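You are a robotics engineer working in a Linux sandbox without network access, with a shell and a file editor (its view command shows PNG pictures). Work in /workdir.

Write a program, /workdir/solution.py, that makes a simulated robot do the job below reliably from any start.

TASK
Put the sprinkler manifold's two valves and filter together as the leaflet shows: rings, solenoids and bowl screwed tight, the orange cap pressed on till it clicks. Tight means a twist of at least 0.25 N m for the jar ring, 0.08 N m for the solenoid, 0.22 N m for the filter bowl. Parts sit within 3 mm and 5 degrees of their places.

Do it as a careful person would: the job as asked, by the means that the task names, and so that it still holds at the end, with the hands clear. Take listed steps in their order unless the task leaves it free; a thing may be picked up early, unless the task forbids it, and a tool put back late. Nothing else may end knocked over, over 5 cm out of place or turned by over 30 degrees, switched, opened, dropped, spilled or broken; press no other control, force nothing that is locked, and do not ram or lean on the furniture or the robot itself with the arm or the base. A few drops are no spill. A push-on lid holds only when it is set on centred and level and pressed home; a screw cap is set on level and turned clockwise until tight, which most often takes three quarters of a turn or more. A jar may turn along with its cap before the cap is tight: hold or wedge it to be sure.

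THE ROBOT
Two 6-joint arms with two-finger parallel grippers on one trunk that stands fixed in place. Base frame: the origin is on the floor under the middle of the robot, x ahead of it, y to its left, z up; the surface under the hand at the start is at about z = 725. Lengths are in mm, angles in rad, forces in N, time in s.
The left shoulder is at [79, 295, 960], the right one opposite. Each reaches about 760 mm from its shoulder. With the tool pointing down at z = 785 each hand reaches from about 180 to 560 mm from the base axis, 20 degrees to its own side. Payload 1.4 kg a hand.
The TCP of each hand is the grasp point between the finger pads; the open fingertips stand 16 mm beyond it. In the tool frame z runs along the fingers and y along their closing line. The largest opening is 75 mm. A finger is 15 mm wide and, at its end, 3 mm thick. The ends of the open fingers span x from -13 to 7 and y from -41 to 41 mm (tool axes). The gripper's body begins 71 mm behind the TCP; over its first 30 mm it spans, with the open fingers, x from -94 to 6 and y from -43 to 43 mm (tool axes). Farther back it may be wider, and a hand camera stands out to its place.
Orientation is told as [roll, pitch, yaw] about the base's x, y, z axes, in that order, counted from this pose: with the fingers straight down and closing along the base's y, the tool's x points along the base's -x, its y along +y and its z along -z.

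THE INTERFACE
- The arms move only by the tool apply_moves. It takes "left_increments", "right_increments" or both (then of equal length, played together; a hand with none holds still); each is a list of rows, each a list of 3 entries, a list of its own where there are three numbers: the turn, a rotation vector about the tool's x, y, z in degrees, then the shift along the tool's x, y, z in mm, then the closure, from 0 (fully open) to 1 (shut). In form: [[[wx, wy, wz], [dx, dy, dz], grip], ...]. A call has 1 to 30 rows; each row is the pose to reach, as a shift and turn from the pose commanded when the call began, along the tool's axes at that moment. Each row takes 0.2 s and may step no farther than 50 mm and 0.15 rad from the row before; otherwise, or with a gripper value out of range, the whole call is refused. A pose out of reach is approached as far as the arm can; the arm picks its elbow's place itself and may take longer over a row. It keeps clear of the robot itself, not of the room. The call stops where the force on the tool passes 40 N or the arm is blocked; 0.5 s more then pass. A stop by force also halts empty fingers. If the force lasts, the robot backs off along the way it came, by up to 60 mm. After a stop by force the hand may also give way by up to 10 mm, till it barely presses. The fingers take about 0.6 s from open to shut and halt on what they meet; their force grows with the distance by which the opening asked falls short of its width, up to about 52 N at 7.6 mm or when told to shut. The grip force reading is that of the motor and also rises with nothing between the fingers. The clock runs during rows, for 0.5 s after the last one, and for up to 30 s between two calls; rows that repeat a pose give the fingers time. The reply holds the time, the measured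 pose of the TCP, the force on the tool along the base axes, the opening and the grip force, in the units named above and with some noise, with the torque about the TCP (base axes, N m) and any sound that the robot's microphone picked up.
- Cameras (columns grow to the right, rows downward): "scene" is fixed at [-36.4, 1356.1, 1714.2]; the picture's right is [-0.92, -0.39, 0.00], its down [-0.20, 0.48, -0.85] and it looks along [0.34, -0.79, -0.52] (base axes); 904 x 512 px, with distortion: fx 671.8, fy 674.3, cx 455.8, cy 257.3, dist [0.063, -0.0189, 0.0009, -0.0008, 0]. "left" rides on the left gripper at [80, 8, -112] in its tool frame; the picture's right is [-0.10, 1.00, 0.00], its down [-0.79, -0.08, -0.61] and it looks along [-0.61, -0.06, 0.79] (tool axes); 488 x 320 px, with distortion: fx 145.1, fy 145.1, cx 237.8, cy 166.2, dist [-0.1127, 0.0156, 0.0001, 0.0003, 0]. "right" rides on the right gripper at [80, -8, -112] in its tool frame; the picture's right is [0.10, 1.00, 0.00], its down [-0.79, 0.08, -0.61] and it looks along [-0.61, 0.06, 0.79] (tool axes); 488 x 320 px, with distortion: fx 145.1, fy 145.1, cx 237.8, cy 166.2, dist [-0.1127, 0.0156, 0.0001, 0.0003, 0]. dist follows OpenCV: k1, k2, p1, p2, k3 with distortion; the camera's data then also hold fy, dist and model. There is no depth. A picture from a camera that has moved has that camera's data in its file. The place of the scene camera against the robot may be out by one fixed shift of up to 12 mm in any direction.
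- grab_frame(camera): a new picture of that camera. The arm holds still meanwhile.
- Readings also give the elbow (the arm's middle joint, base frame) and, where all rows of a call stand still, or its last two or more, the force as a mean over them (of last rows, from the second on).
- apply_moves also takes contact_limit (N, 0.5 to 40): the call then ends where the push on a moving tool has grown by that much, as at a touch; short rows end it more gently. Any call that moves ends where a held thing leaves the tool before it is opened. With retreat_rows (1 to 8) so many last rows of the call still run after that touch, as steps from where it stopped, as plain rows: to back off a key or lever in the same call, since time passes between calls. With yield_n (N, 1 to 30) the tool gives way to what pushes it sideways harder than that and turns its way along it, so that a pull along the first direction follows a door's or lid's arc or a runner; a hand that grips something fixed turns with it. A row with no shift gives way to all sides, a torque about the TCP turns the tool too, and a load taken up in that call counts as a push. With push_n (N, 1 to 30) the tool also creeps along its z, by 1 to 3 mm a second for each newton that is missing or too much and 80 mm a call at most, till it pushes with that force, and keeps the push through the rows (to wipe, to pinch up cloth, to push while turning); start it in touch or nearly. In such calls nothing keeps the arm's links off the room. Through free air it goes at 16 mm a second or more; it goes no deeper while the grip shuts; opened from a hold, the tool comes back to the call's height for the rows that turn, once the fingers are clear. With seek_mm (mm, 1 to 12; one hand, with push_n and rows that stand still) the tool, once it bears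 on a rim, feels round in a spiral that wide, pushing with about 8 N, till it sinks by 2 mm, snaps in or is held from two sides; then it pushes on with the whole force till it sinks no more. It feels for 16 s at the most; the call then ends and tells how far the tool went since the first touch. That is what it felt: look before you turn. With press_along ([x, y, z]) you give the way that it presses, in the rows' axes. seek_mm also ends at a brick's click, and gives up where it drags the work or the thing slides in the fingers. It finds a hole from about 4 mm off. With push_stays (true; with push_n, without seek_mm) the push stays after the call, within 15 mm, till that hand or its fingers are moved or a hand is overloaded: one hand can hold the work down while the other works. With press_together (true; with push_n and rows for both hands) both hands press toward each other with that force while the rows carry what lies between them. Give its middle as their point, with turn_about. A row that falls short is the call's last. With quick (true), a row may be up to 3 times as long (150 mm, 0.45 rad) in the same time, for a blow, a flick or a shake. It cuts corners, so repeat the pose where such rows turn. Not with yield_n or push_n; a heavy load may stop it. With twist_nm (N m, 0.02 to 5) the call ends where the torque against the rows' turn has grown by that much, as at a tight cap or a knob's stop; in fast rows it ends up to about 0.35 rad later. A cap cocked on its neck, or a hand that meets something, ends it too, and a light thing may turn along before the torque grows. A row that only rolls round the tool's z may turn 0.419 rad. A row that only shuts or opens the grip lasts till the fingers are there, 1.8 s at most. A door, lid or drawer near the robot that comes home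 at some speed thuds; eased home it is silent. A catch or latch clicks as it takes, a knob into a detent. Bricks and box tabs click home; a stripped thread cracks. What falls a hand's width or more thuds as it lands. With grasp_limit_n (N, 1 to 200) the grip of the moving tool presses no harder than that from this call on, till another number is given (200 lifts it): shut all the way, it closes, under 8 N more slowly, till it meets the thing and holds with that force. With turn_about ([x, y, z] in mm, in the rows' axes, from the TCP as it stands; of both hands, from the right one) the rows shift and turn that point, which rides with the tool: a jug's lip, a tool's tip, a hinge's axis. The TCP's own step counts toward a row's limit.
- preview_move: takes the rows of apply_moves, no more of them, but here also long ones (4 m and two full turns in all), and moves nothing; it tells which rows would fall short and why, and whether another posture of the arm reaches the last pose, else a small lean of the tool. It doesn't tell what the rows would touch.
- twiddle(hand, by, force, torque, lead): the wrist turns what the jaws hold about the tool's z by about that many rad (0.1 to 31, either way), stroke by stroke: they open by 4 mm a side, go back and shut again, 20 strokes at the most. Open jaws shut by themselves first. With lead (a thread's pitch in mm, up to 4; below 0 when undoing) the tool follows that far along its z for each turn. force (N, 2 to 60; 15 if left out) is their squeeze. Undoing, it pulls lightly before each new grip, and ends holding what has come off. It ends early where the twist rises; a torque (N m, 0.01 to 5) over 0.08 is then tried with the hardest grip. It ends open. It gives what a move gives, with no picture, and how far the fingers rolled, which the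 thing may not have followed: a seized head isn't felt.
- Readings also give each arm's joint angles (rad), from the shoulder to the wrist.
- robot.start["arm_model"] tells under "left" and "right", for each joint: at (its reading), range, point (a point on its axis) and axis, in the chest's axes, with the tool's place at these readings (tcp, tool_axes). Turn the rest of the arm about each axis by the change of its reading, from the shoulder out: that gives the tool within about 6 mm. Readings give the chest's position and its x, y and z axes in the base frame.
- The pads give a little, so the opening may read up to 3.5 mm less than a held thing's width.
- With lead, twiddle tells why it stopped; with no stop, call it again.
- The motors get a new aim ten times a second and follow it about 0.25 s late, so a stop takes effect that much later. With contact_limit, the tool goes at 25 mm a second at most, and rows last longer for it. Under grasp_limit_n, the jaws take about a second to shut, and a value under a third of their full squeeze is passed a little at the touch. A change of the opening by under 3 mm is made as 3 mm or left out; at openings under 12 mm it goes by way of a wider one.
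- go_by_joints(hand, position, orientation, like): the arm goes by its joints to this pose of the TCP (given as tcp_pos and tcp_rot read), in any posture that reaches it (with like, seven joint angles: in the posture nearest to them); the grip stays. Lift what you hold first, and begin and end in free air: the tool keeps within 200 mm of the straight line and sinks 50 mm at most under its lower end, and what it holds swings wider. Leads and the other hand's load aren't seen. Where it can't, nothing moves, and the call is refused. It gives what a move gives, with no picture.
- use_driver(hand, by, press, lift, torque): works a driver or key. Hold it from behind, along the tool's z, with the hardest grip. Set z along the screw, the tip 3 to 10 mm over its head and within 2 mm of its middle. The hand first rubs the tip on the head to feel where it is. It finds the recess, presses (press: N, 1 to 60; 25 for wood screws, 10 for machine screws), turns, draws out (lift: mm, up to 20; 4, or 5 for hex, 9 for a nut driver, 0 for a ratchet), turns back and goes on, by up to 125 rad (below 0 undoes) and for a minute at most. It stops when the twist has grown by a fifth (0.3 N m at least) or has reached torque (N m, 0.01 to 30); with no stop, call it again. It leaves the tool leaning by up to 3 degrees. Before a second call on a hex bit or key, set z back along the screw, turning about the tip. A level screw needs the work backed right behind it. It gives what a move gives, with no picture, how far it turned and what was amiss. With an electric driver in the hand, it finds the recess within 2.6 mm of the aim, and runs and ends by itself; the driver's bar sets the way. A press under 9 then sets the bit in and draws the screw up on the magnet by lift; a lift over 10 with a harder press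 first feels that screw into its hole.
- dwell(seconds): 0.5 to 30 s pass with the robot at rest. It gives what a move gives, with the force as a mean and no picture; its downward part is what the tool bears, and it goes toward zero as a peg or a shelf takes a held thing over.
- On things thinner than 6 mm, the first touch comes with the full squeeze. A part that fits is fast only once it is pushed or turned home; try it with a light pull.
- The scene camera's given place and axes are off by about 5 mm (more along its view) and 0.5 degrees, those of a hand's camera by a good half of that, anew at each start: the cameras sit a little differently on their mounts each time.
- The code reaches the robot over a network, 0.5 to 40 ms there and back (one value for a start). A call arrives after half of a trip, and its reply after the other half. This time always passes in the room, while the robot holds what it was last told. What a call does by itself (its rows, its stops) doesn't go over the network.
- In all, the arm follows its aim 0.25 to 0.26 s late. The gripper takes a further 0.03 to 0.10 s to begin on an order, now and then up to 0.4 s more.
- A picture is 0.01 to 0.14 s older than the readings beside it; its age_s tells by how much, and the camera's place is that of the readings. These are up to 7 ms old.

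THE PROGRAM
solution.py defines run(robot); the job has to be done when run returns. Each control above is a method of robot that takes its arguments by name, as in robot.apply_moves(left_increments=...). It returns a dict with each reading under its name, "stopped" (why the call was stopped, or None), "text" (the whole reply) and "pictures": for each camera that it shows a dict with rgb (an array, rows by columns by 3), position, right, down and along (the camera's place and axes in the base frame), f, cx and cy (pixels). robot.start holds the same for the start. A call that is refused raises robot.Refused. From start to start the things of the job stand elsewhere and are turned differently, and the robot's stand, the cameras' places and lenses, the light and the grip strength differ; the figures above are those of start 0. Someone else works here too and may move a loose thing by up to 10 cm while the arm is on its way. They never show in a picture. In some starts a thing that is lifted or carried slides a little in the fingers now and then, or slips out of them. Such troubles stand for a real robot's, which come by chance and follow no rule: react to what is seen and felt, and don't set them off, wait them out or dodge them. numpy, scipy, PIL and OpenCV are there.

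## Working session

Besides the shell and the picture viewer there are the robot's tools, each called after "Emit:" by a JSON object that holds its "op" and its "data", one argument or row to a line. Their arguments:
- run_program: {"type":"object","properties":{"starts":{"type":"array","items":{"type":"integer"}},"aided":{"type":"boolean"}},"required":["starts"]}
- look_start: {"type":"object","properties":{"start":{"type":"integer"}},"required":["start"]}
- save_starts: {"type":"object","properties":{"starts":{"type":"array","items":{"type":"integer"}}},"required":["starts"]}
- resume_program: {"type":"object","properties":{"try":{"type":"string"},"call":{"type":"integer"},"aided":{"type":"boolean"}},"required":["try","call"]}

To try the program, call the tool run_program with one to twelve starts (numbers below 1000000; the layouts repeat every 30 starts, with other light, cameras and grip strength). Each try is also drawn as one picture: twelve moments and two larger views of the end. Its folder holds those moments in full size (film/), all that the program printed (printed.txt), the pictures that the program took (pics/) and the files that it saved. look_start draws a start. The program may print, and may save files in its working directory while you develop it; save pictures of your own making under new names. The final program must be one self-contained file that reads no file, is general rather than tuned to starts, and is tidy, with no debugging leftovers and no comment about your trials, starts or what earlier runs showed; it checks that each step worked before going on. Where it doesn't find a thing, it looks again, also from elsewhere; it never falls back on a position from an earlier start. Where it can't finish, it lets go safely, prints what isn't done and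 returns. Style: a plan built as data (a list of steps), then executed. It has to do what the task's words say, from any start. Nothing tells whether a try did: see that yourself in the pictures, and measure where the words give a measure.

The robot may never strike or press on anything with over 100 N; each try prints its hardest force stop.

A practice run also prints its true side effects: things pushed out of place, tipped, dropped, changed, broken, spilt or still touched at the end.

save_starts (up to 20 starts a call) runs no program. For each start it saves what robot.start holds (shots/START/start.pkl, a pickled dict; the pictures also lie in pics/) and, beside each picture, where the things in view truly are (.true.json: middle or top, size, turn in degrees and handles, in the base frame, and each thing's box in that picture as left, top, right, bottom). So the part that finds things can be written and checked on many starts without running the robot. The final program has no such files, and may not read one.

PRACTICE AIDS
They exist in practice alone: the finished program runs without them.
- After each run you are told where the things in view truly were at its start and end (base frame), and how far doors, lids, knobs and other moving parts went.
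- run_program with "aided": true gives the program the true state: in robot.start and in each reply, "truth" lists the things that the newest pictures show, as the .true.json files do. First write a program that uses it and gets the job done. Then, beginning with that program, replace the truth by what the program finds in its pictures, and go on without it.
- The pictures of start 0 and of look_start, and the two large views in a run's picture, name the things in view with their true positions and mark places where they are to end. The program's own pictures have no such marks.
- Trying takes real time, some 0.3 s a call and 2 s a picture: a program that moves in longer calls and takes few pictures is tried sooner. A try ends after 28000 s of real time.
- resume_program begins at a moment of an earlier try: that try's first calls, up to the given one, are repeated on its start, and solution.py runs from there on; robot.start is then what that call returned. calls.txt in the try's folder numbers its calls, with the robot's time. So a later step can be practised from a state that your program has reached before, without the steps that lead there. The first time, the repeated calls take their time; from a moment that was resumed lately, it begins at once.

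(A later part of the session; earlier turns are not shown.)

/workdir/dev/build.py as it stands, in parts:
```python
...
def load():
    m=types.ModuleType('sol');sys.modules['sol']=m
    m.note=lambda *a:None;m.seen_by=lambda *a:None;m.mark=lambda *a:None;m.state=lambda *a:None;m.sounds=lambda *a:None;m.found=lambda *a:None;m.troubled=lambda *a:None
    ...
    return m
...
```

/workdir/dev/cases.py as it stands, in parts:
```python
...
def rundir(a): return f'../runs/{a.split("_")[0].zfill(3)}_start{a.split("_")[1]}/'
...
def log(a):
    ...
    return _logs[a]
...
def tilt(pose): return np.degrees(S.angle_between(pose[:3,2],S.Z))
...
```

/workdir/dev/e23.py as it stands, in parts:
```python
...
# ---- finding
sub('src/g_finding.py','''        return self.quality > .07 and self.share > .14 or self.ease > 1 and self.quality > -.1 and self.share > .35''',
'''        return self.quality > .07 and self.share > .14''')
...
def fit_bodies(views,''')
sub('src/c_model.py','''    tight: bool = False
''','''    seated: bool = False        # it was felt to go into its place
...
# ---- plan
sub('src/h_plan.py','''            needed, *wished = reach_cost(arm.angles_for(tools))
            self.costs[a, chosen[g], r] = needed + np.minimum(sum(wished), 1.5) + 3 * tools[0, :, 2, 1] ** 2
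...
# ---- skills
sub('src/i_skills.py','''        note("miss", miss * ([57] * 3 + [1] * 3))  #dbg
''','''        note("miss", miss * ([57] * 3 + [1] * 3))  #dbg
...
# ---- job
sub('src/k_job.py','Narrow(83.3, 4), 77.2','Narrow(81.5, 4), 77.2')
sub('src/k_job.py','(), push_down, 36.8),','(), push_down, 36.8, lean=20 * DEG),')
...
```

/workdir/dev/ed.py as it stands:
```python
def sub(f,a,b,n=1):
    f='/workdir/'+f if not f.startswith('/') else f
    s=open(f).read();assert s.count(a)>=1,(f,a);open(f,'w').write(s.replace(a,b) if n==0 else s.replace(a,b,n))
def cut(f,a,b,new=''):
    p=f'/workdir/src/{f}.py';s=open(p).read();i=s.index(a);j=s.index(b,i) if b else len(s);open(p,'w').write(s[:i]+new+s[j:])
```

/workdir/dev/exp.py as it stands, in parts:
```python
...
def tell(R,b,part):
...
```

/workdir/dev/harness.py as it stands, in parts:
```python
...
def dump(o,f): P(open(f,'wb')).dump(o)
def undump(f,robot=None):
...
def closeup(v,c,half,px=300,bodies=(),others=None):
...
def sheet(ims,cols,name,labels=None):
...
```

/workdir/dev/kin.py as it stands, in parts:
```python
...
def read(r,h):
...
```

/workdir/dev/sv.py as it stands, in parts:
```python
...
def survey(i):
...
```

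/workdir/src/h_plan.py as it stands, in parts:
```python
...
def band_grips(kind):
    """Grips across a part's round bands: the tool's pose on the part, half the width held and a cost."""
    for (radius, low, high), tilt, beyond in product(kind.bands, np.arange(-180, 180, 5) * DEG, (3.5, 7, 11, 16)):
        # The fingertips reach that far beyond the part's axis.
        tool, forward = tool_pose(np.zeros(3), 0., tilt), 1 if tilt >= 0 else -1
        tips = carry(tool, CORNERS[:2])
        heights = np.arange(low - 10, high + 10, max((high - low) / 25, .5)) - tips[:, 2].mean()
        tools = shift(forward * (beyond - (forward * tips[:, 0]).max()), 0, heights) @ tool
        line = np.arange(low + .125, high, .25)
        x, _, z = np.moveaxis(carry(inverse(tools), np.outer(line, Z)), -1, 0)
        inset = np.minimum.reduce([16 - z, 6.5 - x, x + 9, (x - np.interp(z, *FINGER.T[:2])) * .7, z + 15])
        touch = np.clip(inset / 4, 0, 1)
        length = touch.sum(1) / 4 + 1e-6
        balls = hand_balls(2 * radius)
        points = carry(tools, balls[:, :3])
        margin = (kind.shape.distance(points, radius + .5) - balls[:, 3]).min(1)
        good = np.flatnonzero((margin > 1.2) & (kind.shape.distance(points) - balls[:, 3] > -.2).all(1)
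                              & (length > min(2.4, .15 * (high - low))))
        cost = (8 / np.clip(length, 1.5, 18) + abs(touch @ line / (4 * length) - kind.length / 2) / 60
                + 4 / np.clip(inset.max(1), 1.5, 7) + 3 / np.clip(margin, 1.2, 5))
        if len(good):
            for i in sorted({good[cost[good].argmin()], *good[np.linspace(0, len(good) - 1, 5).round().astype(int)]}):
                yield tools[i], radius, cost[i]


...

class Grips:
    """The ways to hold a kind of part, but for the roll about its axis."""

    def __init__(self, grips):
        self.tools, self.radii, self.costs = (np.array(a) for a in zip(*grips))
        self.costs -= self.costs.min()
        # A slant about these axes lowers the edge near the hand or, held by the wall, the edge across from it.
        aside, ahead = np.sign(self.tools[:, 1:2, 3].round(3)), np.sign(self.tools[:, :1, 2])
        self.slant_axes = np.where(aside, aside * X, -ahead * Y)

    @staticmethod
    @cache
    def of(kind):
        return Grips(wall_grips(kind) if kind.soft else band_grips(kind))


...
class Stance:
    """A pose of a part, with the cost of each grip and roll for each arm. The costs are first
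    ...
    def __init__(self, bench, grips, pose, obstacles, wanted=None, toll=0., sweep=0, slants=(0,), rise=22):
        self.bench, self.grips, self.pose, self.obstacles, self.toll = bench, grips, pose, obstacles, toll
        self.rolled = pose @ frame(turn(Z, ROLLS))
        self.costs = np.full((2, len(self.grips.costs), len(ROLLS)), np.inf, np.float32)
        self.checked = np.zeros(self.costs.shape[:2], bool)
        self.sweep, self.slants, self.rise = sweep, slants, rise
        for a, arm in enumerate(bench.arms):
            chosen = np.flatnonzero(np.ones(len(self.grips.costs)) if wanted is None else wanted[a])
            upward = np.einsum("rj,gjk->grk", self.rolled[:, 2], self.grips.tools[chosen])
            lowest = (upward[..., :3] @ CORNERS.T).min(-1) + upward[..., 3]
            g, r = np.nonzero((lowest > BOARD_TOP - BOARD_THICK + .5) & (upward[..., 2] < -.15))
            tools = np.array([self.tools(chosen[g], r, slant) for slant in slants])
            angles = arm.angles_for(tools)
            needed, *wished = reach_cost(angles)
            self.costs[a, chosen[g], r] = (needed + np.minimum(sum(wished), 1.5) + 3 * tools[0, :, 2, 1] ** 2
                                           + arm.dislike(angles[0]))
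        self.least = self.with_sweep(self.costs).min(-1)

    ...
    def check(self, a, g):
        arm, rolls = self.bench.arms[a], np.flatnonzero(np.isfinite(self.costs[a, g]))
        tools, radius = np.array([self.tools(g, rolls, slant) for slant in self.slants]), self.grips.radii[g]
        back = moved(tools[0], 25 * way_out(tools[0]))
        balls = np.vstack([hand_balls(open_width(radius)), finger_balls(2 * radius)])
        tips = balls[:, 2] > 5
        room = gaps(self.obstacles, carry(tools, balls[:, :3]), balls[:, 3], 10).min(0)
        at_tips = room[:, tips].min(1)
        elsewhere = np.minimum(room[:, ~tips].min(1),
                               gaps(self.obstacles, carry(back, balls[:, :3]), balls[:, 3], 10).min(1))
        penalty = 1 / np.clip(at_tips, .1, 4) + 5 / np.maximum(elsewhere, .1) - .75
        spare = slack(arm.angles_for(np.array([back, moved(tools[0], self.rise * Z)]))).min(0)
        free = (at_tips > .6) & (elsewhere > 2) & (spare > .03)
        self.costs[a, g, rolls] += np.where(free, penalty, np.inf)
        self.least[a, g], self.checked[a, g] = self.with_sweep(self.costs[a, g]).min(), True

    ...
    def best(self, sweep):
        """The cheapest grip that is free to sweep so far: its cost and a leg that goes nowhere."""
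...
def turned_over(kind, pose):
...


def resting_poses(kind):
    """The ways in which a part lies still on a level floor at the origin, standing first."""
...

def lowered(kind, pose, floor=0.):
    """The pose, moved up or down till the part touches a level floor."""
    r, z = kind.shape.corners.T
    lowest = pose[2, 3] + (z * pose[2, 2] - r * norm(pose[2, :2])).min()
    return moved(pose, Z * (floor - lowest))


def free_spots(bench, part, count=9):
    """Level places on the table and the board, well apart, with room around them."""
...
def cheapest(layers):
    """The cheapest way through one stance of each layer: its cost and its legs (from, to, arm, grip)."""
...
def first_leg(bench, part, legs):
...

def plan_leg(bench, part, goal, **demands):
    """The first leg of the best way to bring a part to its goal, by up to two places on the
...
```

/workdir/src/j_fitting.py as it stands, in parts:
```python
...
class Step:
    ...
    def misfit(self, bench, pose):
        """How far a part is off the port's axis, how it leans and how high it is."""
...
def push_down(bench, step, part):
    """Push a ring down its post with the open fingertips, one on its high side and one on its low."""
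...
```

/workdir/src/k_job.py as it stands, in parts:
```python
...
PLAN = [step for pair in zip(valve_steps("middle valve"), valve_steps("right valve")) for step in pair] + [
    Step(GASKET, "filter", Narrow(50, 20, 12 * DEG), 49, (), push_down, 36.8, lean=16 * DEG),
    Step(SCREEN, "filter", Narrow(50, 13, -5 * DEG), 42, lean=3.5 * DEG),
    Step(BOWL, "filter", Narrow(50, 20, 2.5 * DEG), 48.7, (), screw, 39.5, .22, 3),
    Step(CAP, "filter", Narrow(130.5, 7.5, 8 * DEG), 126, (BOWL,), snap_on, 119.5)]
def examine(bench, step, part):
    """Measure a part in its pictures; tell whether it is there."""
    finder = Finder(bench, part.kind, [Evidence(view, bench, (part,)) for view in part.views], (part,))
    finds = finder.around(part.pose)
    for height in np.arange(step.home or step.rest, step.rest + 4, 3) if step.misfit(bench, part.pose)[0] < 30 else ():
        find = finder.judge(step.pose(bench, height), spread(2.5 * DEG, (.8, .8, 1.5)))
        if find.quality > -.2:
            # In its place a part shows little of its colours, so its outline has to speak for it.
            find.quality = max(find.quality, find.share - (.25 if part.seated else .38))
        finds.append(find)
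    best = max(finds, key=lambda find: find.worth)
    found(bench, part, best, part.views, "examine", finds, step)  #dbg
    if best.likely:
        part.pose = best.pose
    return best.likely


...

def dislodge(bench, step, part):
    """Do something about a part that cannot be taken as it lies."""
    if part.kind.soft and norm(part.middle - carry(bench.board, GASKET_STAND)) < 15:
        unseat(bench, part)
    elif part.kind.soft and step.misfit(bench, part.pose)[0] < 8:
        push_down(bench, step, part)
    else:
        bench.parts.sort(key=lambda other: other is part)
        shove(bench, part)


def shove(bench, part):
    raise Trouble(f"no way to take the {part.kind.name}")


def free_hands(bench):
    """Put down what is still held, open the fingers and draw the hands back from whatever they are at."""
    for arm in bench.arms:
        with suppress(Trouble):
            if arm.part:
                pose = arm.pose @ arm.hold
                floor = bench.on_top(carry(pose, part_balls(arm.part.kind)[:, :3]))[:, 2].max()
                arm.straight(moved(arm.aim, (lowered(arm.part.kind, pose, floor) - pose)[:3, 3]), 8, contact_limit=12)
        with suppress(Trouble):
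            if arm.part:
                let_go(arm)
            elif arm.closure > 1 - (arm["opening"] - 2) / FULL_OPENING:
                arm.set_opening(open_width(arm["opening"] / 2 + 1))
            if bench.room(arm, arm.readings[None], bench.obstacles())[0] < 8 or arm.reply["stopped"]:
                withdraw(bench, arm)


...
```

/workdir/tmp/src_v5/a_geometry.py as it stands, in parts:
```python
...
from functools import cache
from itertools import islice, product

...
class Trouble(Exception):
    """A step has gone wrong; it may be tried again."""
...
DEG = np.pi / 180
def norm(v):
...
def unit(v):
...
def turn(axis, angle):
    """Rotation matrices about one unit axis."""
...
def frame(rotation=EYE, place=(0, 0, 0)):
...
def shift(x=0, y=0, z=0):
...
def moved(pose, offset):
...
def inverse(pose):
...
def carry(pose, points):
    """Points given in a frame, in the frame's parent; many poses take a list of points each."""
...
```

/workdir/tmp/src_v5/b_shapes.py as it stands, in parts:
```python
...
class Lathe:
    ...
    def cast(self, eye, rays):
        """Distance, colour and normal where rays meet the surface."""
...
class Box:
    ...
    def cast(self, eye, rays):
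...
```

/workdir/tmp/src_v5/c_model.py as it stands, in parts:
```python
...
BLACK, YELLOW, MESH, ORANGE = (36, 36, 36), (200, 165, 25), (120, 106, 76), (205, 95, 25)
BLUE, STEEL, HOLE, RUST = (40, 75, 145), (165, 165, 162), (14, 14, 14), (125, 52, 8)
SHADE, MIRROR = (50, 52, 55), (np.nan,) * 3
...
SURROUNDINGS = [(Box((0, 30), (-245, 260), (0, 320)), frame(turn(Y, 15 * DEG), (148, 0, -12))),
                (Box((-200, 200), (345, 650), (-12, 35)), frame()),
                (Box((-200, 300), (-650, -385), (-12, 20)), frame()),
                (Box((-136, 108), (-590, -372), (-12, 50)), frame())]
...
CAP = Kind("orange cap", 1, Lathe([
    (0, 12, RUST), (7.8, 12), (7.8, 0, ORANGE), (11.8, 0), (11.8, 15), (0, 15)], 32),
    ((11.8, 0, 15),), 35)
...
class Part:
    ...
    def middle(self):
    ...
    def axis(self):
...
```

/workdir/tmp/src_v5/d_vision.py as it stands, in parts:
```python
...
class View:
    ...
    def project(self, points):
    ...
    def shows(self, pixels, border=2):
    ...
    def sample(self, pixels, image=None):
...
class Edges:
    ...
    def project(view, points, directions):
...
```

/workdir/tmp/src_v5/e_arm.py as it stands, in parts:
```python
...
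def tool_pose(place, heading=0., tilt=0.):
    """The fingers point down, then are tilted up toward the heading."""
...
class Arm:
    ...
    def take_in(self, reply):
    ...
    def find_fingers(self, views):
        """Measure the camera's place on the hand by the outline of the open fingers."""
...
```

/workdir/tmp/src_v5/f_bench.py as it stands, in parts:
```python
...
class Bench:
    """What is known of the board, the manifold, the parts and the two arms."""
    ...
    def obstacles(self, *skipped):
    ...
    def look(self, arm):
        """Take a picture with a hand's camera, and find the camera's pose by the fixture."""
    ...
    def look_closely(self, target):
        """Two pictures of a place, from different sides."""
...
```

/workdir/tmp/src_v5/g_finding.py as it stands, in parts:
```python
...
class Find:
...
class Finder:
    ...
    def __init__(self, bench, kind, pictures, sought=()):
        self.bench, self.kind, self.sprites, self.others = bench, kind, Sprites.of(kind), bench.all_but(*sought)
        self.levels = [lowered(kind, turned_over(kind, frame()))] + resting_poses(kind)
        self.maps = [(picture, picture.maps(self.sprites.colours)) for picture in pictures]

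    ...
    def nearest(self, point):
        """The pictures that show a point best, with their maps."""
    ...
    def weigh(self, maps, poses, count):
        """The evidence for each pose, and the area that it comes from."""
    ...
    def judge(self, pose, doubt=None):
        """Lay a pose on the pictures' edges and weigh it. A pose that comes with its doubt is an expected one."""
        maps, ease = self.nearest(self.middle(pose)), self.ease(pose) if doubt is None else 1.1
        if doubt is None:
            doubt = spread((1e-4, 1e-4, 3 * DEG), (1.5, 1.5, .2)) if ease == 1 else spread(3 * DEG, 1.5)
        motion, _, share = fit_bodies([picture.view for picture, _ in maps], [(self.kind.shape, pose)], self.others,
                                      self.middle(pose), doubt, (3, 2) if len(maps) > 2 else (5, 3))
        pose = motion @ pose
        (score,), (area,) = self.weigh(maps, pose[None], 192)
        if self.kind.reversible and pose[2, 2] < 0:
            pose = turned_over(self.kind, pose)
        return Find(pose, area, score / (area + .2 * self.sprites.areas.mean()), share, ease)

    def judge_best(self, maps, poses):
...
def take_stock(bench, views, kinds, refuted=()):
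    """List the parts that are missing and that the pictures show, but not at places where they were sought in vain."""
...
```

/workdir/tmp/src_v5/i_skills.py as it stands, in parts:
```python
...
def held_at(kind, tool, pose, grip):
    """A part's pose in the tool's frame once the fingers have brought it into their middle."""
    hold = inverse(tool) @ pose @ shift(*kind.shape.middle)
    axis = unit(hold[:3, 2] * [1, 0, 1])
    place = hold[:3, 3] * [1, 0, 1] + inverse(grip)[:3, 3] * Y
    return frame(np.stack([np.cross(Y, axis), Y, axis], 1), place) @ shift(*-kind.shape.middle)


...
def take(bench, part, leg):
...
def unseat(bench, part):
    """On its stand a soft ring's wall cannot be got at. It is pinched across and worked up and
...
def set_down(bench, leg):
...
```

View /workdir/tmp/a.jpg

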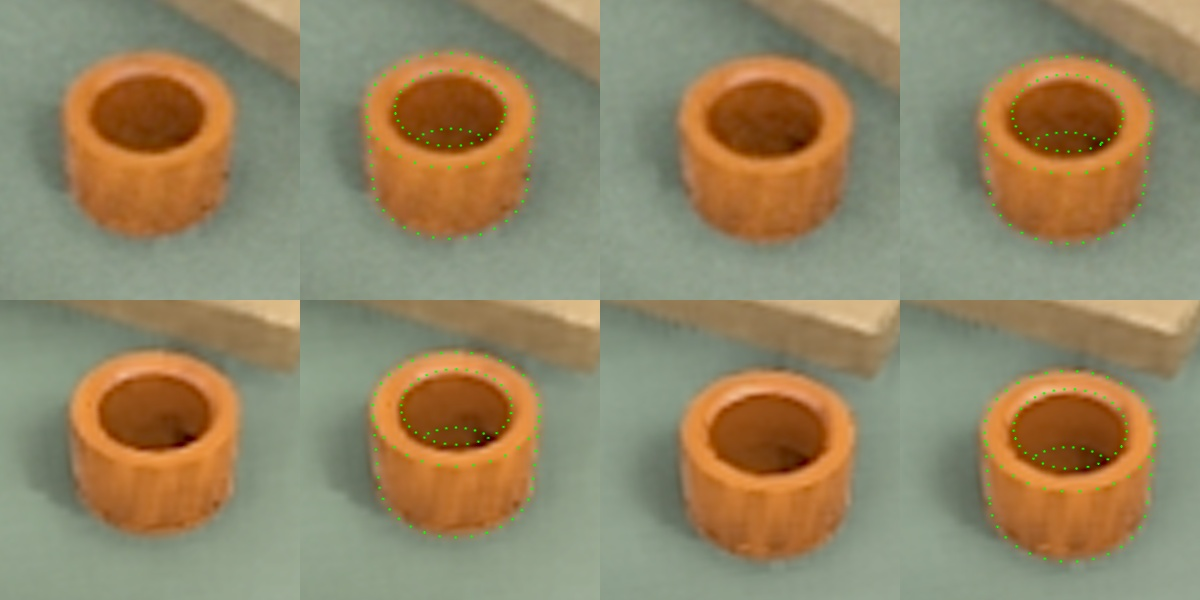

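```bash
cd /workdir/dev; python - <<'E'
from ed import *
sub('src/c_model.py','(125, 52, 8)','(105, 42, 6)')
sub('src/c_model.py','(0, 12, RUST), (7.8, 12), (7.8, 0, ORANGE)','(0, 12, RUST), (8, 12), (8, 0, ORANGE)')
sub('src/g_finding.py','''        maps, ease = self.nearest(self.middle(pose)), self.ease(pose) if doubt is None else 1.1
        if doubt is None:
''','''        maps, ease, expected = self.nearest(self.middle(pose)), 1.1, doubt is not None
        if not expected:
            ease = self.ease(pose)
''')
sub('src/g_finding.py','''        pose = motion @ pose
        (score,), (area,) = self.weigh(maps, pose[None], 192)
        if self.kind.reversible and pose[2, 2] < 0:
            pose = turned_over(self.kind, pose)
        return Find(pose, area, score / (area + .2 * self.sprites.areas.mean()), share, ease)
''','''        poses = np.array([motion @ pose, turned_over(self.kind, motion @ pose)])
        scores, areas = self.weigh(maps, poses, 192)
        if self.kind.reversible:
            k = poses[:, 2, 2].argmax()
        else:
            # Where the outline is the same either way up, the colours have to tell.
            k = scores.argmax() if len(self.kind.shape.drums) == 1 and not expected else 0
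        return Find(poses[k], areas[k], scores[k] / (areas[k] + .2 * self.sprites.areas.mean()), share, ease)
''')
E
cat > t62.py <<'E'
from sv import *
print([(k.name,len(k.shape.drums)) for k in S.KINDS])
ims=[]
for i,K in ((1,S.RING),(26,S.RING),(7,S.CAP),(23,S.CAP)):
    b,V=survey(i);b.parts=[];b.surveyed=True;S.take_stock(b,V,S.KINDS)
    dump(dict(b=b),f'../tmp/stock{i}.pkl')
    for p in b.parts:
        if p.kind is K and abs(p.axis[2])<.99:
            print(i,S.carry(S.inverse(b.board),p.middle),b.board[:3,:3].T@p.axis,p.middle)
            W=sorted([v for v in V if v.shows(v.project(p.middle))],key=lambda v:S.norm(v.eye-p.middle))[:4]
            ims+=[closeup(v,p.middle,70,bodies=[p.body]) for v in W]+[np.zeros((300,300,3),np.uint8)]*(4-len(W))
sheet(ims,4,'../tmp/a.jpg')
E
python t62.py
```

```text
[('jar ring', 2), ('diaphragm', 4), ('orange cap', 2), ('gasket', 1), ('bonnet', 5), ('filter bowl', 5), ('solenoid', 3), ('filter screen', 3), ('spring', 1), ('plunger', 1)]
1 [122.27 315.09   6.77] [0.2  0.29 0.94] [706.27 219.09 743.77]
26 [126.51 312.78   6.04] [0.23 0.25 0.94] [662.51 160.78 743.04]
7 [-120.74 -335.66   -0.24] [-0.17  0.99  0.  ] [ 399.26 -287.66  736.76]
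23 [-152.19 -208.38   -0.23] [-0.96  0.27 -0.  ] [ 375.81 -304.38  736.77]
```

View /workdir/tmp/a.jpg

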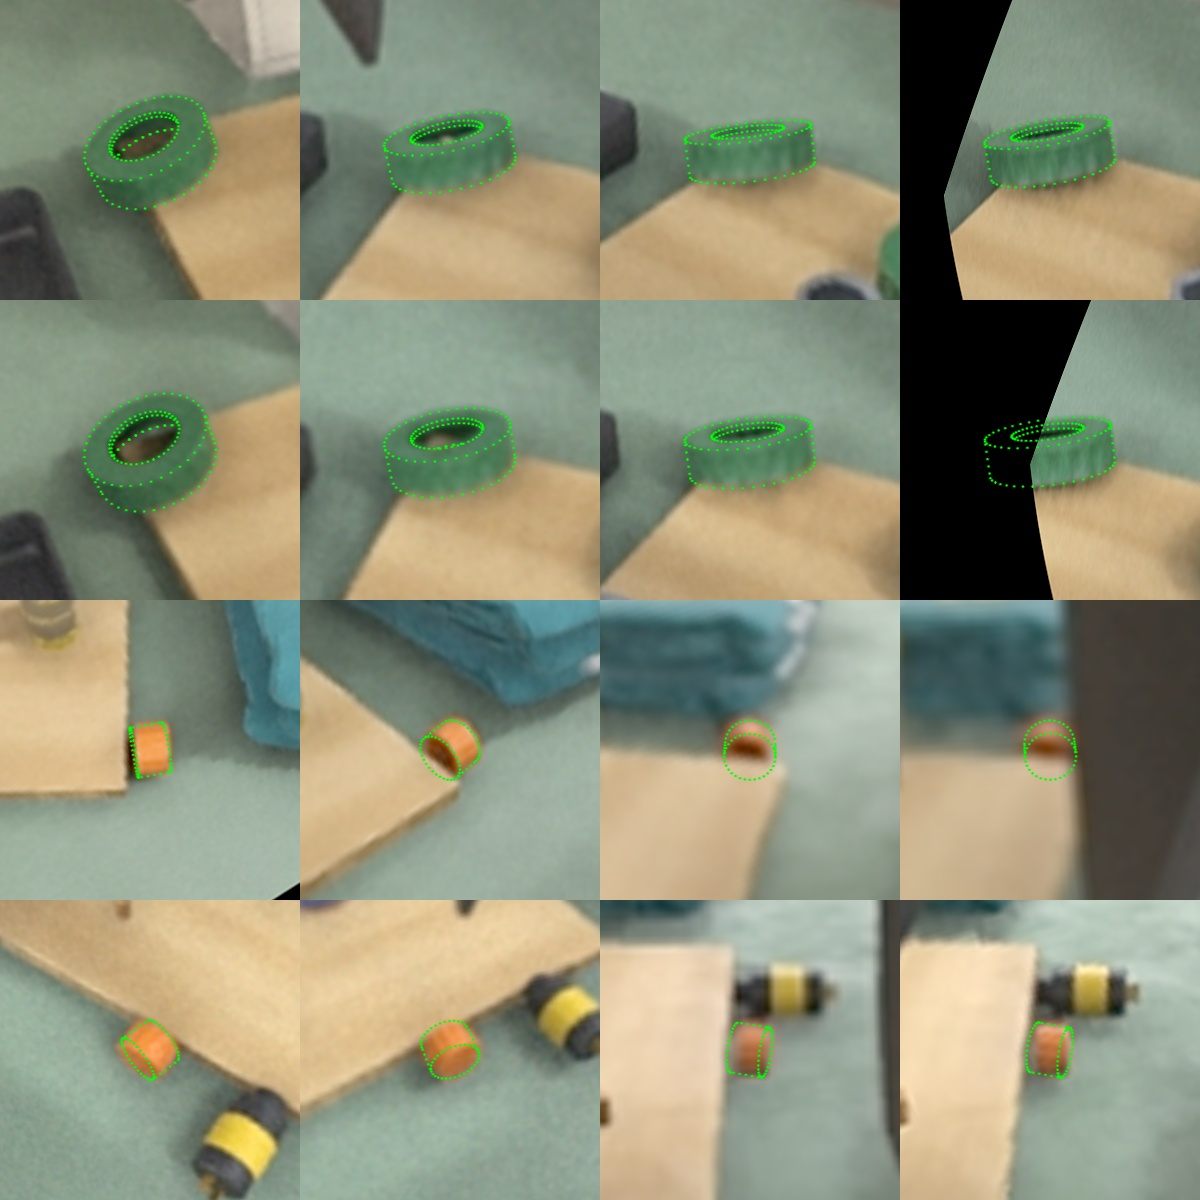

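```bash
cd /workdir/dev; python - <<'E'
from ed import *
sub('src/g_finding.py','''k = scores.argmax() if len(self.kind.shape.drums) == 1 and not expected else 0''','''k = 0 if expected or any(radius < self.kind.radius for radius, *_ in self.kind.shape.drums) else scores.argmax()''')
E
cat > t63.py <<'E'
from sv import *
import json
for i in range(30):
    T=json.load(open(glob.glob(f'../shots/{i}/pics/*scene.true.json')[0]));T=T if isinstance(T,list) else T.get('things',T)
    if i==0: print([ (t['name'],{k:v for k,v in t.items() if k not in('name','box')}) for t in T if t['name'] not in KIND][:12])
    b,V=survey(i);g=[t for t in T if t['name']=='gasket'][0]['centre'];W=S.inverse(S.shift(g[0]+8,g[1]+212,737))
    print(i,[(t['name'][:6],np.round(S.carry(W,t.get('centre') or t.get('top') or t.get('middle'))).tolist(),t.get('size'),t.get('turn',t.get('yaw'))) for t in T if t['name'] not in KIND and any(k in t['name'] for k in('tray','cloth','rag','towel'))])
E
python t63.py 2>&1 | cut -c1-900
```

```text
[]
0 []
1 []
2 []
3 []
4 []
5 []
6 []
7 []
8 []
9 []
10 []
11 []
12 []
13 [('yellow', [-45.0, 492.0, 12.0], None, None)]
14 []
15 []
16 []
17 []
18 []
19 []
20 []
21 []
22 []
23 []
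24 []
25 []
26 []
27 []
28 []
29 []
```

```bash
cd /workdir/dev; cat > t64.py <<'E'
from sv import *
ims=[];L=[]
for i in (1,26,0,2,3,5,7,9,12,13,17,22):
    b,V=survey(i)
    xs=np.arange(300,-300,-2.);ys=np.arange(650,150,-2.)
    P=S.carry(b.board,np.stack([*np.meshgrid(xs,ys,indexing='ij'),np.full((len(xs),len(ys)),5.)],-1))
    acc=np.zeros((*P.shape[:2],3));W=np.zeros(P.shape[:2])
    for v in V:
        px=v.project(P);d=S.norm(P-v.eye);free=S.cast(v.hands,v.eye,S.unit(P.reshape(-1,3)-v.eye))[2].reshape(d.shape)<0
        w=v.shows(px)*free*(200/d)**14;acc+=w[...,None]*v.sample(px);W+=w
    im=gam(acc/(W[...,None]+1e-12)).copy()
    for sh,M in S.SURROUNDINGS[1:2]:
        cv2.rectangle(im,(0,50),(int((650-345)/2),250),(255,0,0),1)
    for x in range(-200,300,100): cv2.line(im,(240,int((300-x)/2)),(250,int((300-x)/2)),(0,0,255),1)
    ims.append(im);L.append(str(i))
sheet(ims,6,'../tmp/a.jpg',L)
E
python t64.py
```

```text
(no output)
```

View /workdir/tmp/a.jpg

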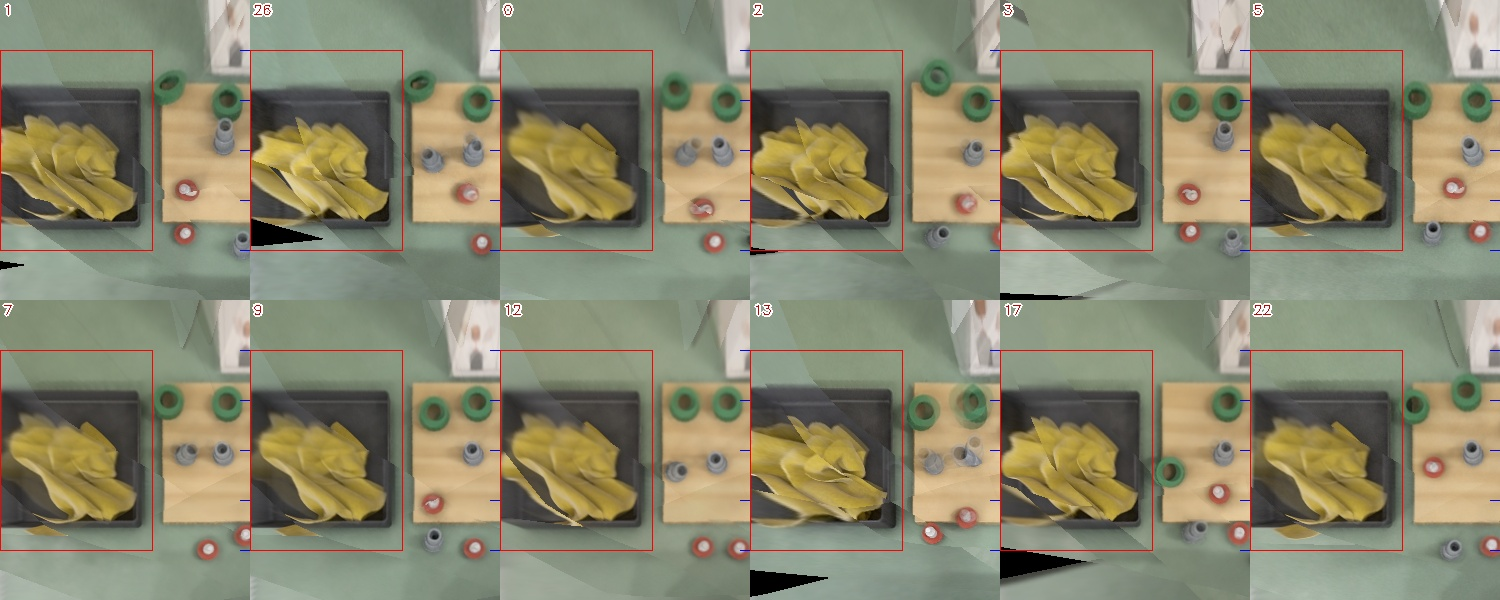

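```bash
cd /workdir/dev; python - <<'E'
from ed import *
sub('src/c_model.py','''                (Box((-200, 200), (345, 650), (-12, 35)), frame()),
''','''                (Box((-165, 135), (365, 650), (-12, 20)), frame()),
                (Box((-175, 100), (378, 650), (-12, 40)), frame()),
''')
E
cat > t65.py <<'E'
"""stock + plans in the order of the job"""
from sv import *
notes=[]
S.note=lambda *a: notes.append(a)
for i in map(int,sys.argv[1:]):
    t0=time.time();b,V=survey(i);true=b.parts;b.parts=[];b.surveyed=True;S.take_stock(b,V,S.KINDS);dump(dict(b=b,true=true),f'../tmp/stock{i}.pkl');out=[]
    for t in true:
        d=min([S.norm(p.middle-t.middle) for p in b.parts if p.kind is t.kind],default=999)
        if d>7: out.append(f'MISS {t.kind.name} {S.carry(S.inverse(b.board),t.middle).round()} {d:.0f}')
    for step in S.PLAN:
        L=[p for p in b.parts if p.kind is step.kind and not p.port]
        if not L: continue
        for p in L:
            notes.clear();leg=step.plan_leg(b,p)
            if leg or step.kind.soft: break
            out.append(f'NOWAY {p.kind.name} {S.carry(S.inverse(b.board),p.middle).round()} t{tilt(p.pose):.0f}')
        if leg and len(notes[-1][2])>1+(abs(p.axis[2])<.3): out.append(f'{p.kind.name} t{tilt(p.pose):.0f} legs{len(notes[-1][2])}')
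        p.pose,p.port=step.pose(b,step.home or step.rest),step.port
    print(i,f'{time.time()-t0:.0f}s',out,flush=True)
E
(python t65.py $(seq 0 2 29) > ../tmp/o1.txt 2>&1 &  python t65.py $(seq 1 2 29) > ../tmp/o2.txt 2>&1; wait); cat ../tmp/o1.txt ../tmp/o2.txt | sort -n
```

```text
Still running in the background as job /tmp/bash_jobs.1000/2640b76d177d (pid 12666).
```

```bash
cat /tmp/bash_jobs.1000/2640b76d177d/stdout
```

```text
0 53s []
1 59s ['jar ring t0 legs2', 'jar ring t21 legs2']
2 49s []
3 80s ['jar ring t0 legs2', 'orange cap t180 legs2']
4 60s []
5 44s []
6 52s []
7 83s []
8 60s ['NOWAY plunger [-166.   74.   -8.] t90']
9 46s []
10 60s ['orange cap t180 legs2']
11 48s []
12 42s ['MISS filter screen [ -11. -263.   35.] 999']
13 52s ['jar ring t0 legs2']
14 47s ['jar ring t0 legs2', 'jar ring t0 legs2', 'orange cap t180 legs2']
15 44s ['jar ring t0 legs2']
16 50s ['jar ring t0 legs2', 'NOWAY filter screen [ 189. -287.    1.] t90']
17 47s []
18 47s ['jar ring t0 legs2']
19 45s ['jar ring t0 legs2', 'jar ring t0 legs2']
20 44s []
21 50s []
22 52s []
23 58s ['jar ring t0 legs2']
24 48s []
25 55s ['NOWAY plunger [-154.   24.   -8.] t90']
26 55s ['jar ring t20 legs2']
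27 51s []
28 75s ['NOWAY spring [-145.  -63.   -5.] t90', 'jar ring t1 legs2']
29 56s []
```

```bash
cd /workdir/dev; cat > t66.py <<'E'
from sv import *
ims=[]
for i,K,at in ((16,S.SCREEN,(189,-287)),(28,S.SPRING,(-145,-63)),(8,S.PLUNGER,(-166,74)),(25,S.PLUNGER,(-154,24)),(12,S.SCREEN,(-11,-263))):
    c=undump(f'../tmp/stock{i}.pkl');b=c['b'];V=survey(i)[1]
    p=min([p for p in b.parts+c['true'] if p.kind is K],key=lambda p:S.norm(S.carry(S.inverse(b.board),p.middle)[:2]-at))
    print(i,S.carry(S.inverse(b.board),p.middle),b.board[:3,:3].T@p.axis,p.middle,p.axis)
    W=sorted([v for v in V if v.shows(v.project(p.middle))],key=lambda v:S.norm(v.eye-p.middle))[:4]
    ims+=[closeup(v,p.middle,90,250,bodies=[p.body]) for v in W]+[np.zeros((250,250,3),np.uint8)]*(4-len(W))
    G=S.Grips.of(K)
    for pose in (p.pose,S.turned_over(K,p.pose)):
        s=S.Stance(b,G,pose,b.obstacles(p));n=np.isfinite(s.least).sum(1);cost,leg=s.best(0);print('  reach',n,'of',len(G.costs),'best',cost,leg and leg.take[:3,2])
sheet(ims,4,'../tmp/a.jpg')
E
python t66.py
```

```text
16 [ 188.86 -286.88    0.88] [-1.   -0.07  0.02] [ 736.86 -386.88  737.88] [-1.   -0.07  0.02]
  reach [ 0 26] of 1500 best inf None
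  reach [ 0 26] of 1500 best inf None
28 [-144.79  -63.11   -5.13] [-0.08 -1.    0.  ] [395.21 -99.11 731.87] [-0.08 -1.    0.  ]
  reach [122 265] of 1506 best inf None
  reach [123 266] of 1506 best inf None
8 [-166.11   73.58   -8.07] [ 0.92 -0.39  0.  ] [413.89 121.58 728.93] [ 0.92 -0.39  0.  ]
  reach [ 54 135] of 1494 best inf None
  reach [ 54 135] of 1494 best inf None
25 [-154.36   24.06   -8.21] [0.99 0.17 0.  ] [385.64  72.06 728.79] [0.99 0.17 0.  ]
  reach [102  59] of 1494 best inf None
  reach [97 58] of 1494 best inf None
12 [ -11.13 -262.8    35.12] [-0. -0.  1.] [ 516.87 -266.8   772.12] [-0. -0.  1.]
  reach [ 13 497] of 1500 best 0.0644280080822357 [ 0.57  0.02 -0.82]
  reach [ 13 492] of 1500 best 0.05749872239649667 [ 0.42  0.01 -0.91]
```

View /workdir/tmp/a.jpg

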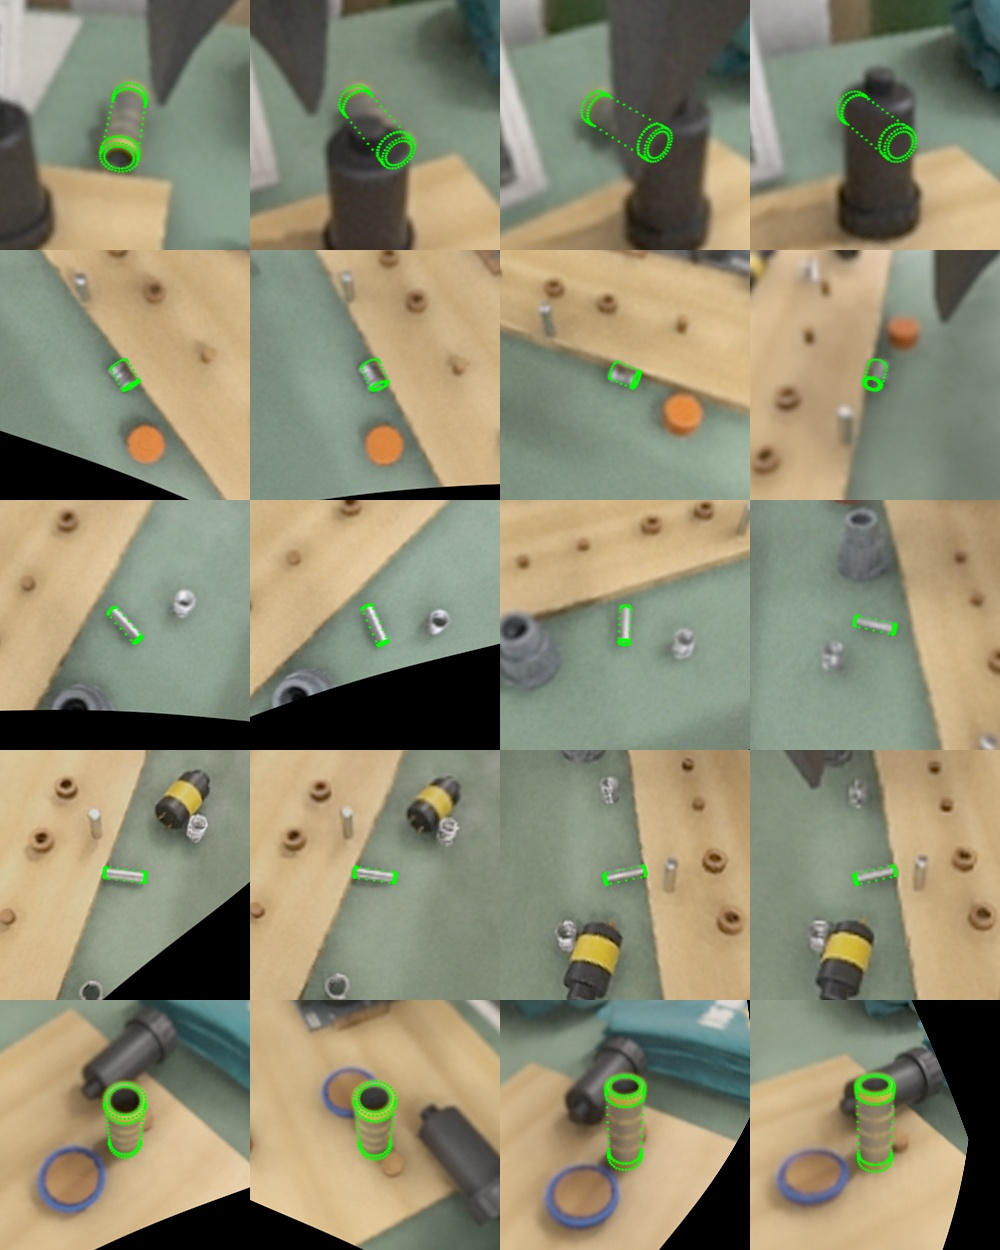

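```bash
cd /workdir/dev; python - <<'E'
from ed import *
sub('src/h_plan.py','''        # The fingertips reach that far beyond the part's axis.
        tool, forward = tool_pose(np.zeros(3), 0., tilt), 1 if tilt >= 0 else -1
''','''        # The fingertips reach that far beyond the part's axis.
        beyond = min(beyond, radius - .9) if beyond < 4 else beyond
        tool, forward = tool_pose(np.zeros(3), 0., tilt), 1 if tilt >= 0 else -1
''')
sub('src/h_plan.py','BOARD_TOP - BOARD_THICK + .5)','BOARD_TOP - BOARD_THICK + .3)')
sub('src/h_plan.py','(at_tips > .6)','(at_tips > .3)')
sub('src/h_plan.py','''class Grips:
''','''def end_grips(kind):
    """Grips on the two ends of a short part that lies along a wall."""
    for side, aside, beyond in product((1, -1), (0, 2, 4), (1.5, 3, 5)):
        tool = frame(turn(X, side * 90 * DEG), kind.shape.middle) @ shift(-aside, 0, beyond - 16)
        yield tool, kind.length / 2, aside / 4 + 4 / beyond


class Grips:
''')
sub('src/h_plan.py','''def lowered(kind, pose, floor=0.):''','''def level_poses(kind):
    """The same, after the one on its head."""
    return [lowered(kind, turned_over(kind, frame()))] + resting_poses(kind)


def lowered(kind, pose, floor=0.):''')
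sub('src/g_finding.py','''        self.levels = [lowered(kind, turned_over(kind, frame()))] + resting_poses(kind)
''','''        self.levels = level_poses(kind)
''')
s=open('../src/h_plan.py').read()
s+='''

def plan_aside(bench, part, grips):
    """A leg that takes a part, much as it lies, to a free place on the bench; None if there is no way."""
    obstacles = bench.obstacles(part)
    start = Stance(bench, grips, part.pose, obstacles)
    level = min(level_poses(part.kind), key=lambda pose: abs(pose[2, 2] - part.axis[2]))
    stops = [Stance(bench, grips, moved(frame(turn(Z, heading)) @ level, spot), obstacles, np.isfinite(start.least))
             for spot, heading in product(free_spots(bench, part, 5), np.arange(8) * 45 * DEG)]
    legs = stops and cheapest([[start], stops])[1]
    return replace(first_leg(bench, part, legs), last=False) if legs else None


def in_the_way(bench, part):
    """The loose parts without any one of which a part could be taken, the nearest first."""
    for other in sorted(bench.parts, key=lambda other: norm(other.middle - part.middle)):
        if other is not part and not other.port and norm(other.middle - part.middle) < 200:
            if Stance(bench, Grips.of(part.kind), part.pose, bench.obstacles(part, other)).best(0)[1]:
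                yield other
'''
open('../src/h_plan.py','w').write(s)
sub('src/i_skills.py','''    hold = inverse(tool) @ pose @ shift(*kind.shape.middle)
''','''    hold = inverse(tool) @ pose @ shift(*kind.shape.middle)
    if abs(hold[1, 2]) > .7:
        return inverse(grip)
''')
cut('k_job','def dislodge(','def free_hands(','''def dislodge(bench, step, part):
    """Do something about a part that cannot be taken as it lies."""
    if part.kind.soft and norm(part.middle - carry(bench.board, GASKET_STAND)) < 15:
        return unseat(bench, part)
    if part.kind.soft and step.misfit(bench, part.pose)[0] < 8:
        return push_down(bench, step, part)
    bench.parts.sort(key=lambda other: other is part)
    choices = [(part, Grips(end_grips(part.kind)))] * (part.kind.length < 35)
    for thing, grips in chain(choices, ((other, Grips.of(other.kind)) for other in in_the_way(bench, part))):
        if thing is not part:
            thing.views = bench.look_closely(thing.middle)
        leg = (thing is part or examine(bench, step, thing)) and plan_aside(bench, thing, grips)
        if leg:
            take(bench, thing, leg)
            return set_down(bench, leg)
    raise Trouble(f"no way to take the {part.kind.name}")


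''')
sub('src/k_job.py','''    for height in np.arange(step.home or step.rest, step.rest + 4, 3) if step.misfit(bench, part.pose)[0] < 30 else ():
''','''    near = part.kind is step.kind and step.misfit(bench, part.pose)[0] < 30
    for height in np.arange(step.home or step.rest, step.rest + 4, 3) if near else ():
''')
E
head -30 ../src/a_geometry.py; sed -i 's/^from itertools import islice, product/from itertools import chain, islice, product/' ../src/a_geometry.py
cat >> sv.py <<'E'
def replay(a):
    """the first survey of a run, looked at anew"""
    d=rundir(a);i=a.split('_')[1];L=log(a);pics=iter(sorted(glob.glob(d+'pics/*.png'),key=lambda f:int(f.split('/')[-1].split('_')[0]))[3:])
    def picture(f):
        p=json.load(open(f[:-3]+'json'));p['rgb']=cv2.imread(f)[...,::-1];return p
    class R:
        start=pickle.load(open(f'../shots/{int(i)%30}/start.pkl','rb'))
        def grab_frame(s,camera): return dict(pictures={camera:picture(next(pics))})
    first=sorted(glob.glob(d+'pics/*.png'),key=lambda f:int(f.split('/')[-1].split('_')[0]))[:3]
    R.start['pictures']={f[:-4].split('_')[-1]:picture(f) for f in first}
    b=S.Bench(R());V=[];own=[]
    for l in L:
        if l['call']=='grab_frame':
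            arm=b.arms[l['args']['camera']=='right'];own.append(b.look(arm))
            if len(own)==7: arm.find_fingers(own[:4]);V+=[v for v in own if v.trusted];own=[]
            if len(own)==0 and arm is b.arms[1]: break
        else: b.arms[l['args'].get('hand')=='right' or 'right_increments' in l['args']].take_in(l)
    b.surveyed=True;b.robot=None
    for arm in b.arms: arm.robot=None
    return b,V
E
cat > t67.py <<'E'
from sv import *
notes=[];S.note=lambda *a: notes.append(a)
for i,K,at,gone in ((16,S.SCREEN,(189,-287),0),(28,S.SPRING,(-145,-63),0),(8,S.PLUNGER,(-166,74),0),(25,S.PLUNGER,(-154,24),0)):
    t0=time.time();c=undump(f'../tmp/stock{i}.pkl');b=c['b']
    p=min([p for p in b.parts if p.kind is K],key=lambda p:S.norm(S.carry(S.inverse(b.board),p.middle)[:2]-at))
    step=[s for s in S.PLAN if s.kind is K][0]
    for s in S.PLAN[:S.PLAN.index(step)]:
        q=[q for q in b.parts if q.kind is s.kind and not q.port][0];q.pose,q.port=s.pose(b,s.home or s.rest),s.port
    notes.clear();leg=step.plan_leg(b,p);print(i,notes,time.time()-t0)
    if not leg:
        if K.length<35: print(' ends',S.plan_aside(b,p,S.Grips(S.end_grips(K))) is not None,notes)
        for o in S.in_the_way(b,p):
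            leg=S.plan_aside(b,o,S.Grips.of(o.kind));print(' way',o.kind.name,notes);o.pose=leg.target;notes.clear();step.plan_leg(b,p);print('  then',notes)
        print(time.time()-t0)
E
python t67.py
```

```text
"""Put the sprinkler manifold together: two valves and a filter, in the order of the leaflet.

The board and the manifold are the landmarks: every hand picture is fitted to their model, which
calibrates the soft arms as they work. All parts are bodies of revolution. Each is found in the
pictures, stood up or passed to the other hand by way of the bench where need be, set in its
place, screwed or pressed home, and looked at again.

Lengths are in mm and angles in rad; poses are 4 x 4 matrices in the frame of the bench.
"""
from contextlib import suppress
from dataclasses import dataclass, field, replace
from functools import cache
from itertools import islice, product

import cv2
import numpy as np
from scipy.ndimage import minimum_filter1d
from scipy.spatial import KDTree
from scipy.spatial.transform import Rotation


class Trouble(Exception):
    """A step has gone wrong; it may be tried again."""


class Missing(Trouble):
    """A part is nowhere to be seen."""


class Slipped(Trouble):
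16 [] 3.7960352897644043
 way filter bowl [('plan', 'filter bowl', [('right', 40, 29.6, [0.0, 0.0, 1.0, 348.0, 65.0, 725.0])])]
  then [('plan', 'filter screen', [('right', -45, 48.6, [-0.0, 0.0, 1.0, 588.3, -13.8, 779.0])])]
8.949733972549438
28 [] 17.456319332122803
 ends False []
29.683200359344482
8 [('plan', 'plunger', [('right', 70, 23.7, [-0.0, 0.0, 1.0, 620.2, 48.1, 814.2])])] 1.400456190109253
25 [('plan', 'plunger', [('right', -70, 23.2, [-0.0, -1.0, 0.0, 340.0, 123.0, 729.0]), ('left', 70, 23.7, [-0.0, 0.0, 1.0, 580.1, 48.2, 814.2])])] 15.371162414550781
```

```bash
cd /workdir/dev; python - <<'E'
from ed import *
sub('src/h_plan.py','product((1, -1), (0, 2, 4), (1.5, 3, 5)):','product((1, -1), (-4, -2, 0, 2, 4), (1.5, 3, 5)):')
sub('src/h_plan.py','aside / 4 + 4 / beyond','abs(aside) / 4 + 4 / beyond')
E
cat > t68.py <<'E'
from sv import *
notes=[];S.note=lambda *a: notes.append(a)
c=undump(f'../tmp/stock28.pkl');b=c['b'];K=S.SPRING
p=min([p for p in b.parts if p.kind is K],key=lambda p:S.norm(S.carry(S.inverse(b.board),p.middle)[:2]-(-145,-63)))
print([(q.kind.name,S.carry(S.inverse(b.board),q.middle).round(1)) for q in c['true'] if S.norm(q.middle-p.middle)<70])
G=S.Grips(S.end_grips(K));s=S.Stance(b,G,p.pose,b.obstacles(p));print(np.isfinite(s.least).sum(1));cost,leg=s.best(0);print(cost,leg and S.inverse(p.pose)@leg.take)
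print(S.plan_aside(b,p,G),notes)
E
python t68.py
```

```text
[('spring', array([-145.5,  -63.2,   -4.8])), ('orange cap', array([-161.9, -111.4,   -4.7]))]
[13 15]
5.766223541895548 [[  0.5    0.     0.87 -10.56]
 [ -0.87   0.     0.5  -10.71]
 [ -0.    -1.     0.     9.  ]
 [  0.     0.     0.     1.  ]]
Leg(arm=<sol.Arm object at 0x7fe5faa39160>, radius=np.float64(9.0), take=array([[ -0.86,   0.08,   0.5 , 384.53],
       [  0.07,   1.  ,  -0.04, -98.22],
       [ -0.5 ,  -0.  ,  -0.87, 742.43],
       [  0.  ,   0.  ,   0.  ,   1.  ]]), put=array([[ -0.71,   0.71,  -0.  , 367.17],
       [  0.71,   0.71,   0.  , 101.83],
       [  0.  ,  -0.  ,  -1.  , 746.3 ],
       [  0.  ,   0.  ,   0.  ,   1.  ]]), target=array([[ -0.  ,   0.71,  -0.71, 376.36],
       [ -0.  ,  -0.71,  -0.71, 105.36],
       [ -1.  ,   0.  ,   0.  , 731.8 ],
       [  0.  ,   0.  ,   0.  ,   1.  ]]), last=False) [('plan', 'spring', [('left', 180, 9.0, [-0.7, -0.7, 0.0, 376.4, 105.4, 731.8])])]
```

```bash
cd /workdir/dev; cat > t69.py <<'E'
"""replay surveys -> tmp/rs_RUN.pkl"""
from sv import *
for a in sys.argv[1:]:
    b,V=replay(a);i=int(a.split('_')[1])%30
    c=undump(f'../tmp/stock{i}.pkl');true=[S.Part(p.kind,b.board@S.inverse(c['b'].board)@p.pose) for p in c['true']]
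    dump(dict(b=b,V=V,true=true),f'../tmp/rs_{a}.pkl')
    S.take_stock(b,V,S.KINDS);out=[]
    for t in true:
        d=min([S.norm(p.middle-t.middle) for p in b.parts if p.kind is t.kind],default=999)
        if d>7: out.append(f'MISS {t.kind.name} {S.carry(S.inverse(b.board),t.middle).round()} {d:.0f}')
    print(a,len(V),out,flush=True)
E
ls ../runs | grep 023; (python t69.py 23_25 23_0 23_1 23_2 23_3 23_4 > ../tmp/o1.txt 2>&1 &  python t69.py 23_10 23_14 23_16 23_21 23_26 23_27 > ../tmp/o2.txt 2>&1; wait); cat ../tmp/o1.txt ../tmp/o2.txt
```

```text
023_start0
023_start1
023_start10
023_start14
023_start16
023_start2
023_start21
023_start25
023_start26
023_start27
023_start3
023_start4
23_25 14 []
23_0 14 []
23_1 14 []
23_2 14 []
23_3 13 []
23_4 13 []
23_10 14 []
23_14 14 []
23_16 13 []
23_21 14 []
23_26 14 []
23_27 14 []
```

```bash
cd /workdir/dev; grep -n "stock\|BEGIN\|TROUBLE" ../runs/023_start25/printed.txt | cut -c1-150 | head -70; ls ../runs/023_start25; cat tr.py
```

```text
calls.txt
cases
end.pkl
film
film.png
pics
printed.txt
solution.py
trace.txt
import re,sys
f=sys.argv[1];lo,hi=int(sys.argv[2]),int(sys.argv[3]);skip=sys.argv[4] if len(sys.argv)>4 else 'look|miss|fingers|refit'
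import glob
f=glob.glob(f'/workdir/runs/{f.split("_")[0].zfill(3)}_start{f.split("_")[1]}/trace.txt')[0];n=0
for l in open(f).read().splitlines():
    if l.split() and l.split()[0].isdigit(): n=int(l.split()[0])
    if re.search(skip,l) or not lo<=n<=hi: continue
    l=re.sub(r' +',' ',l).replace('[ ','[').replace(' ]',']').replace(' None []','').replace(' []','').replace("'foot_top_z': ",'').replace('.0,',',').replace('.0]',']')
    l=re.sub(r'(-?\d+\.\d)\d(?=[ \]])',lambda m:m.group(1) if 'M [' not in l[:m.start()] and 'refit' not in l and 'look' not in l else m.group(0),l)
    print(l[:200])
```

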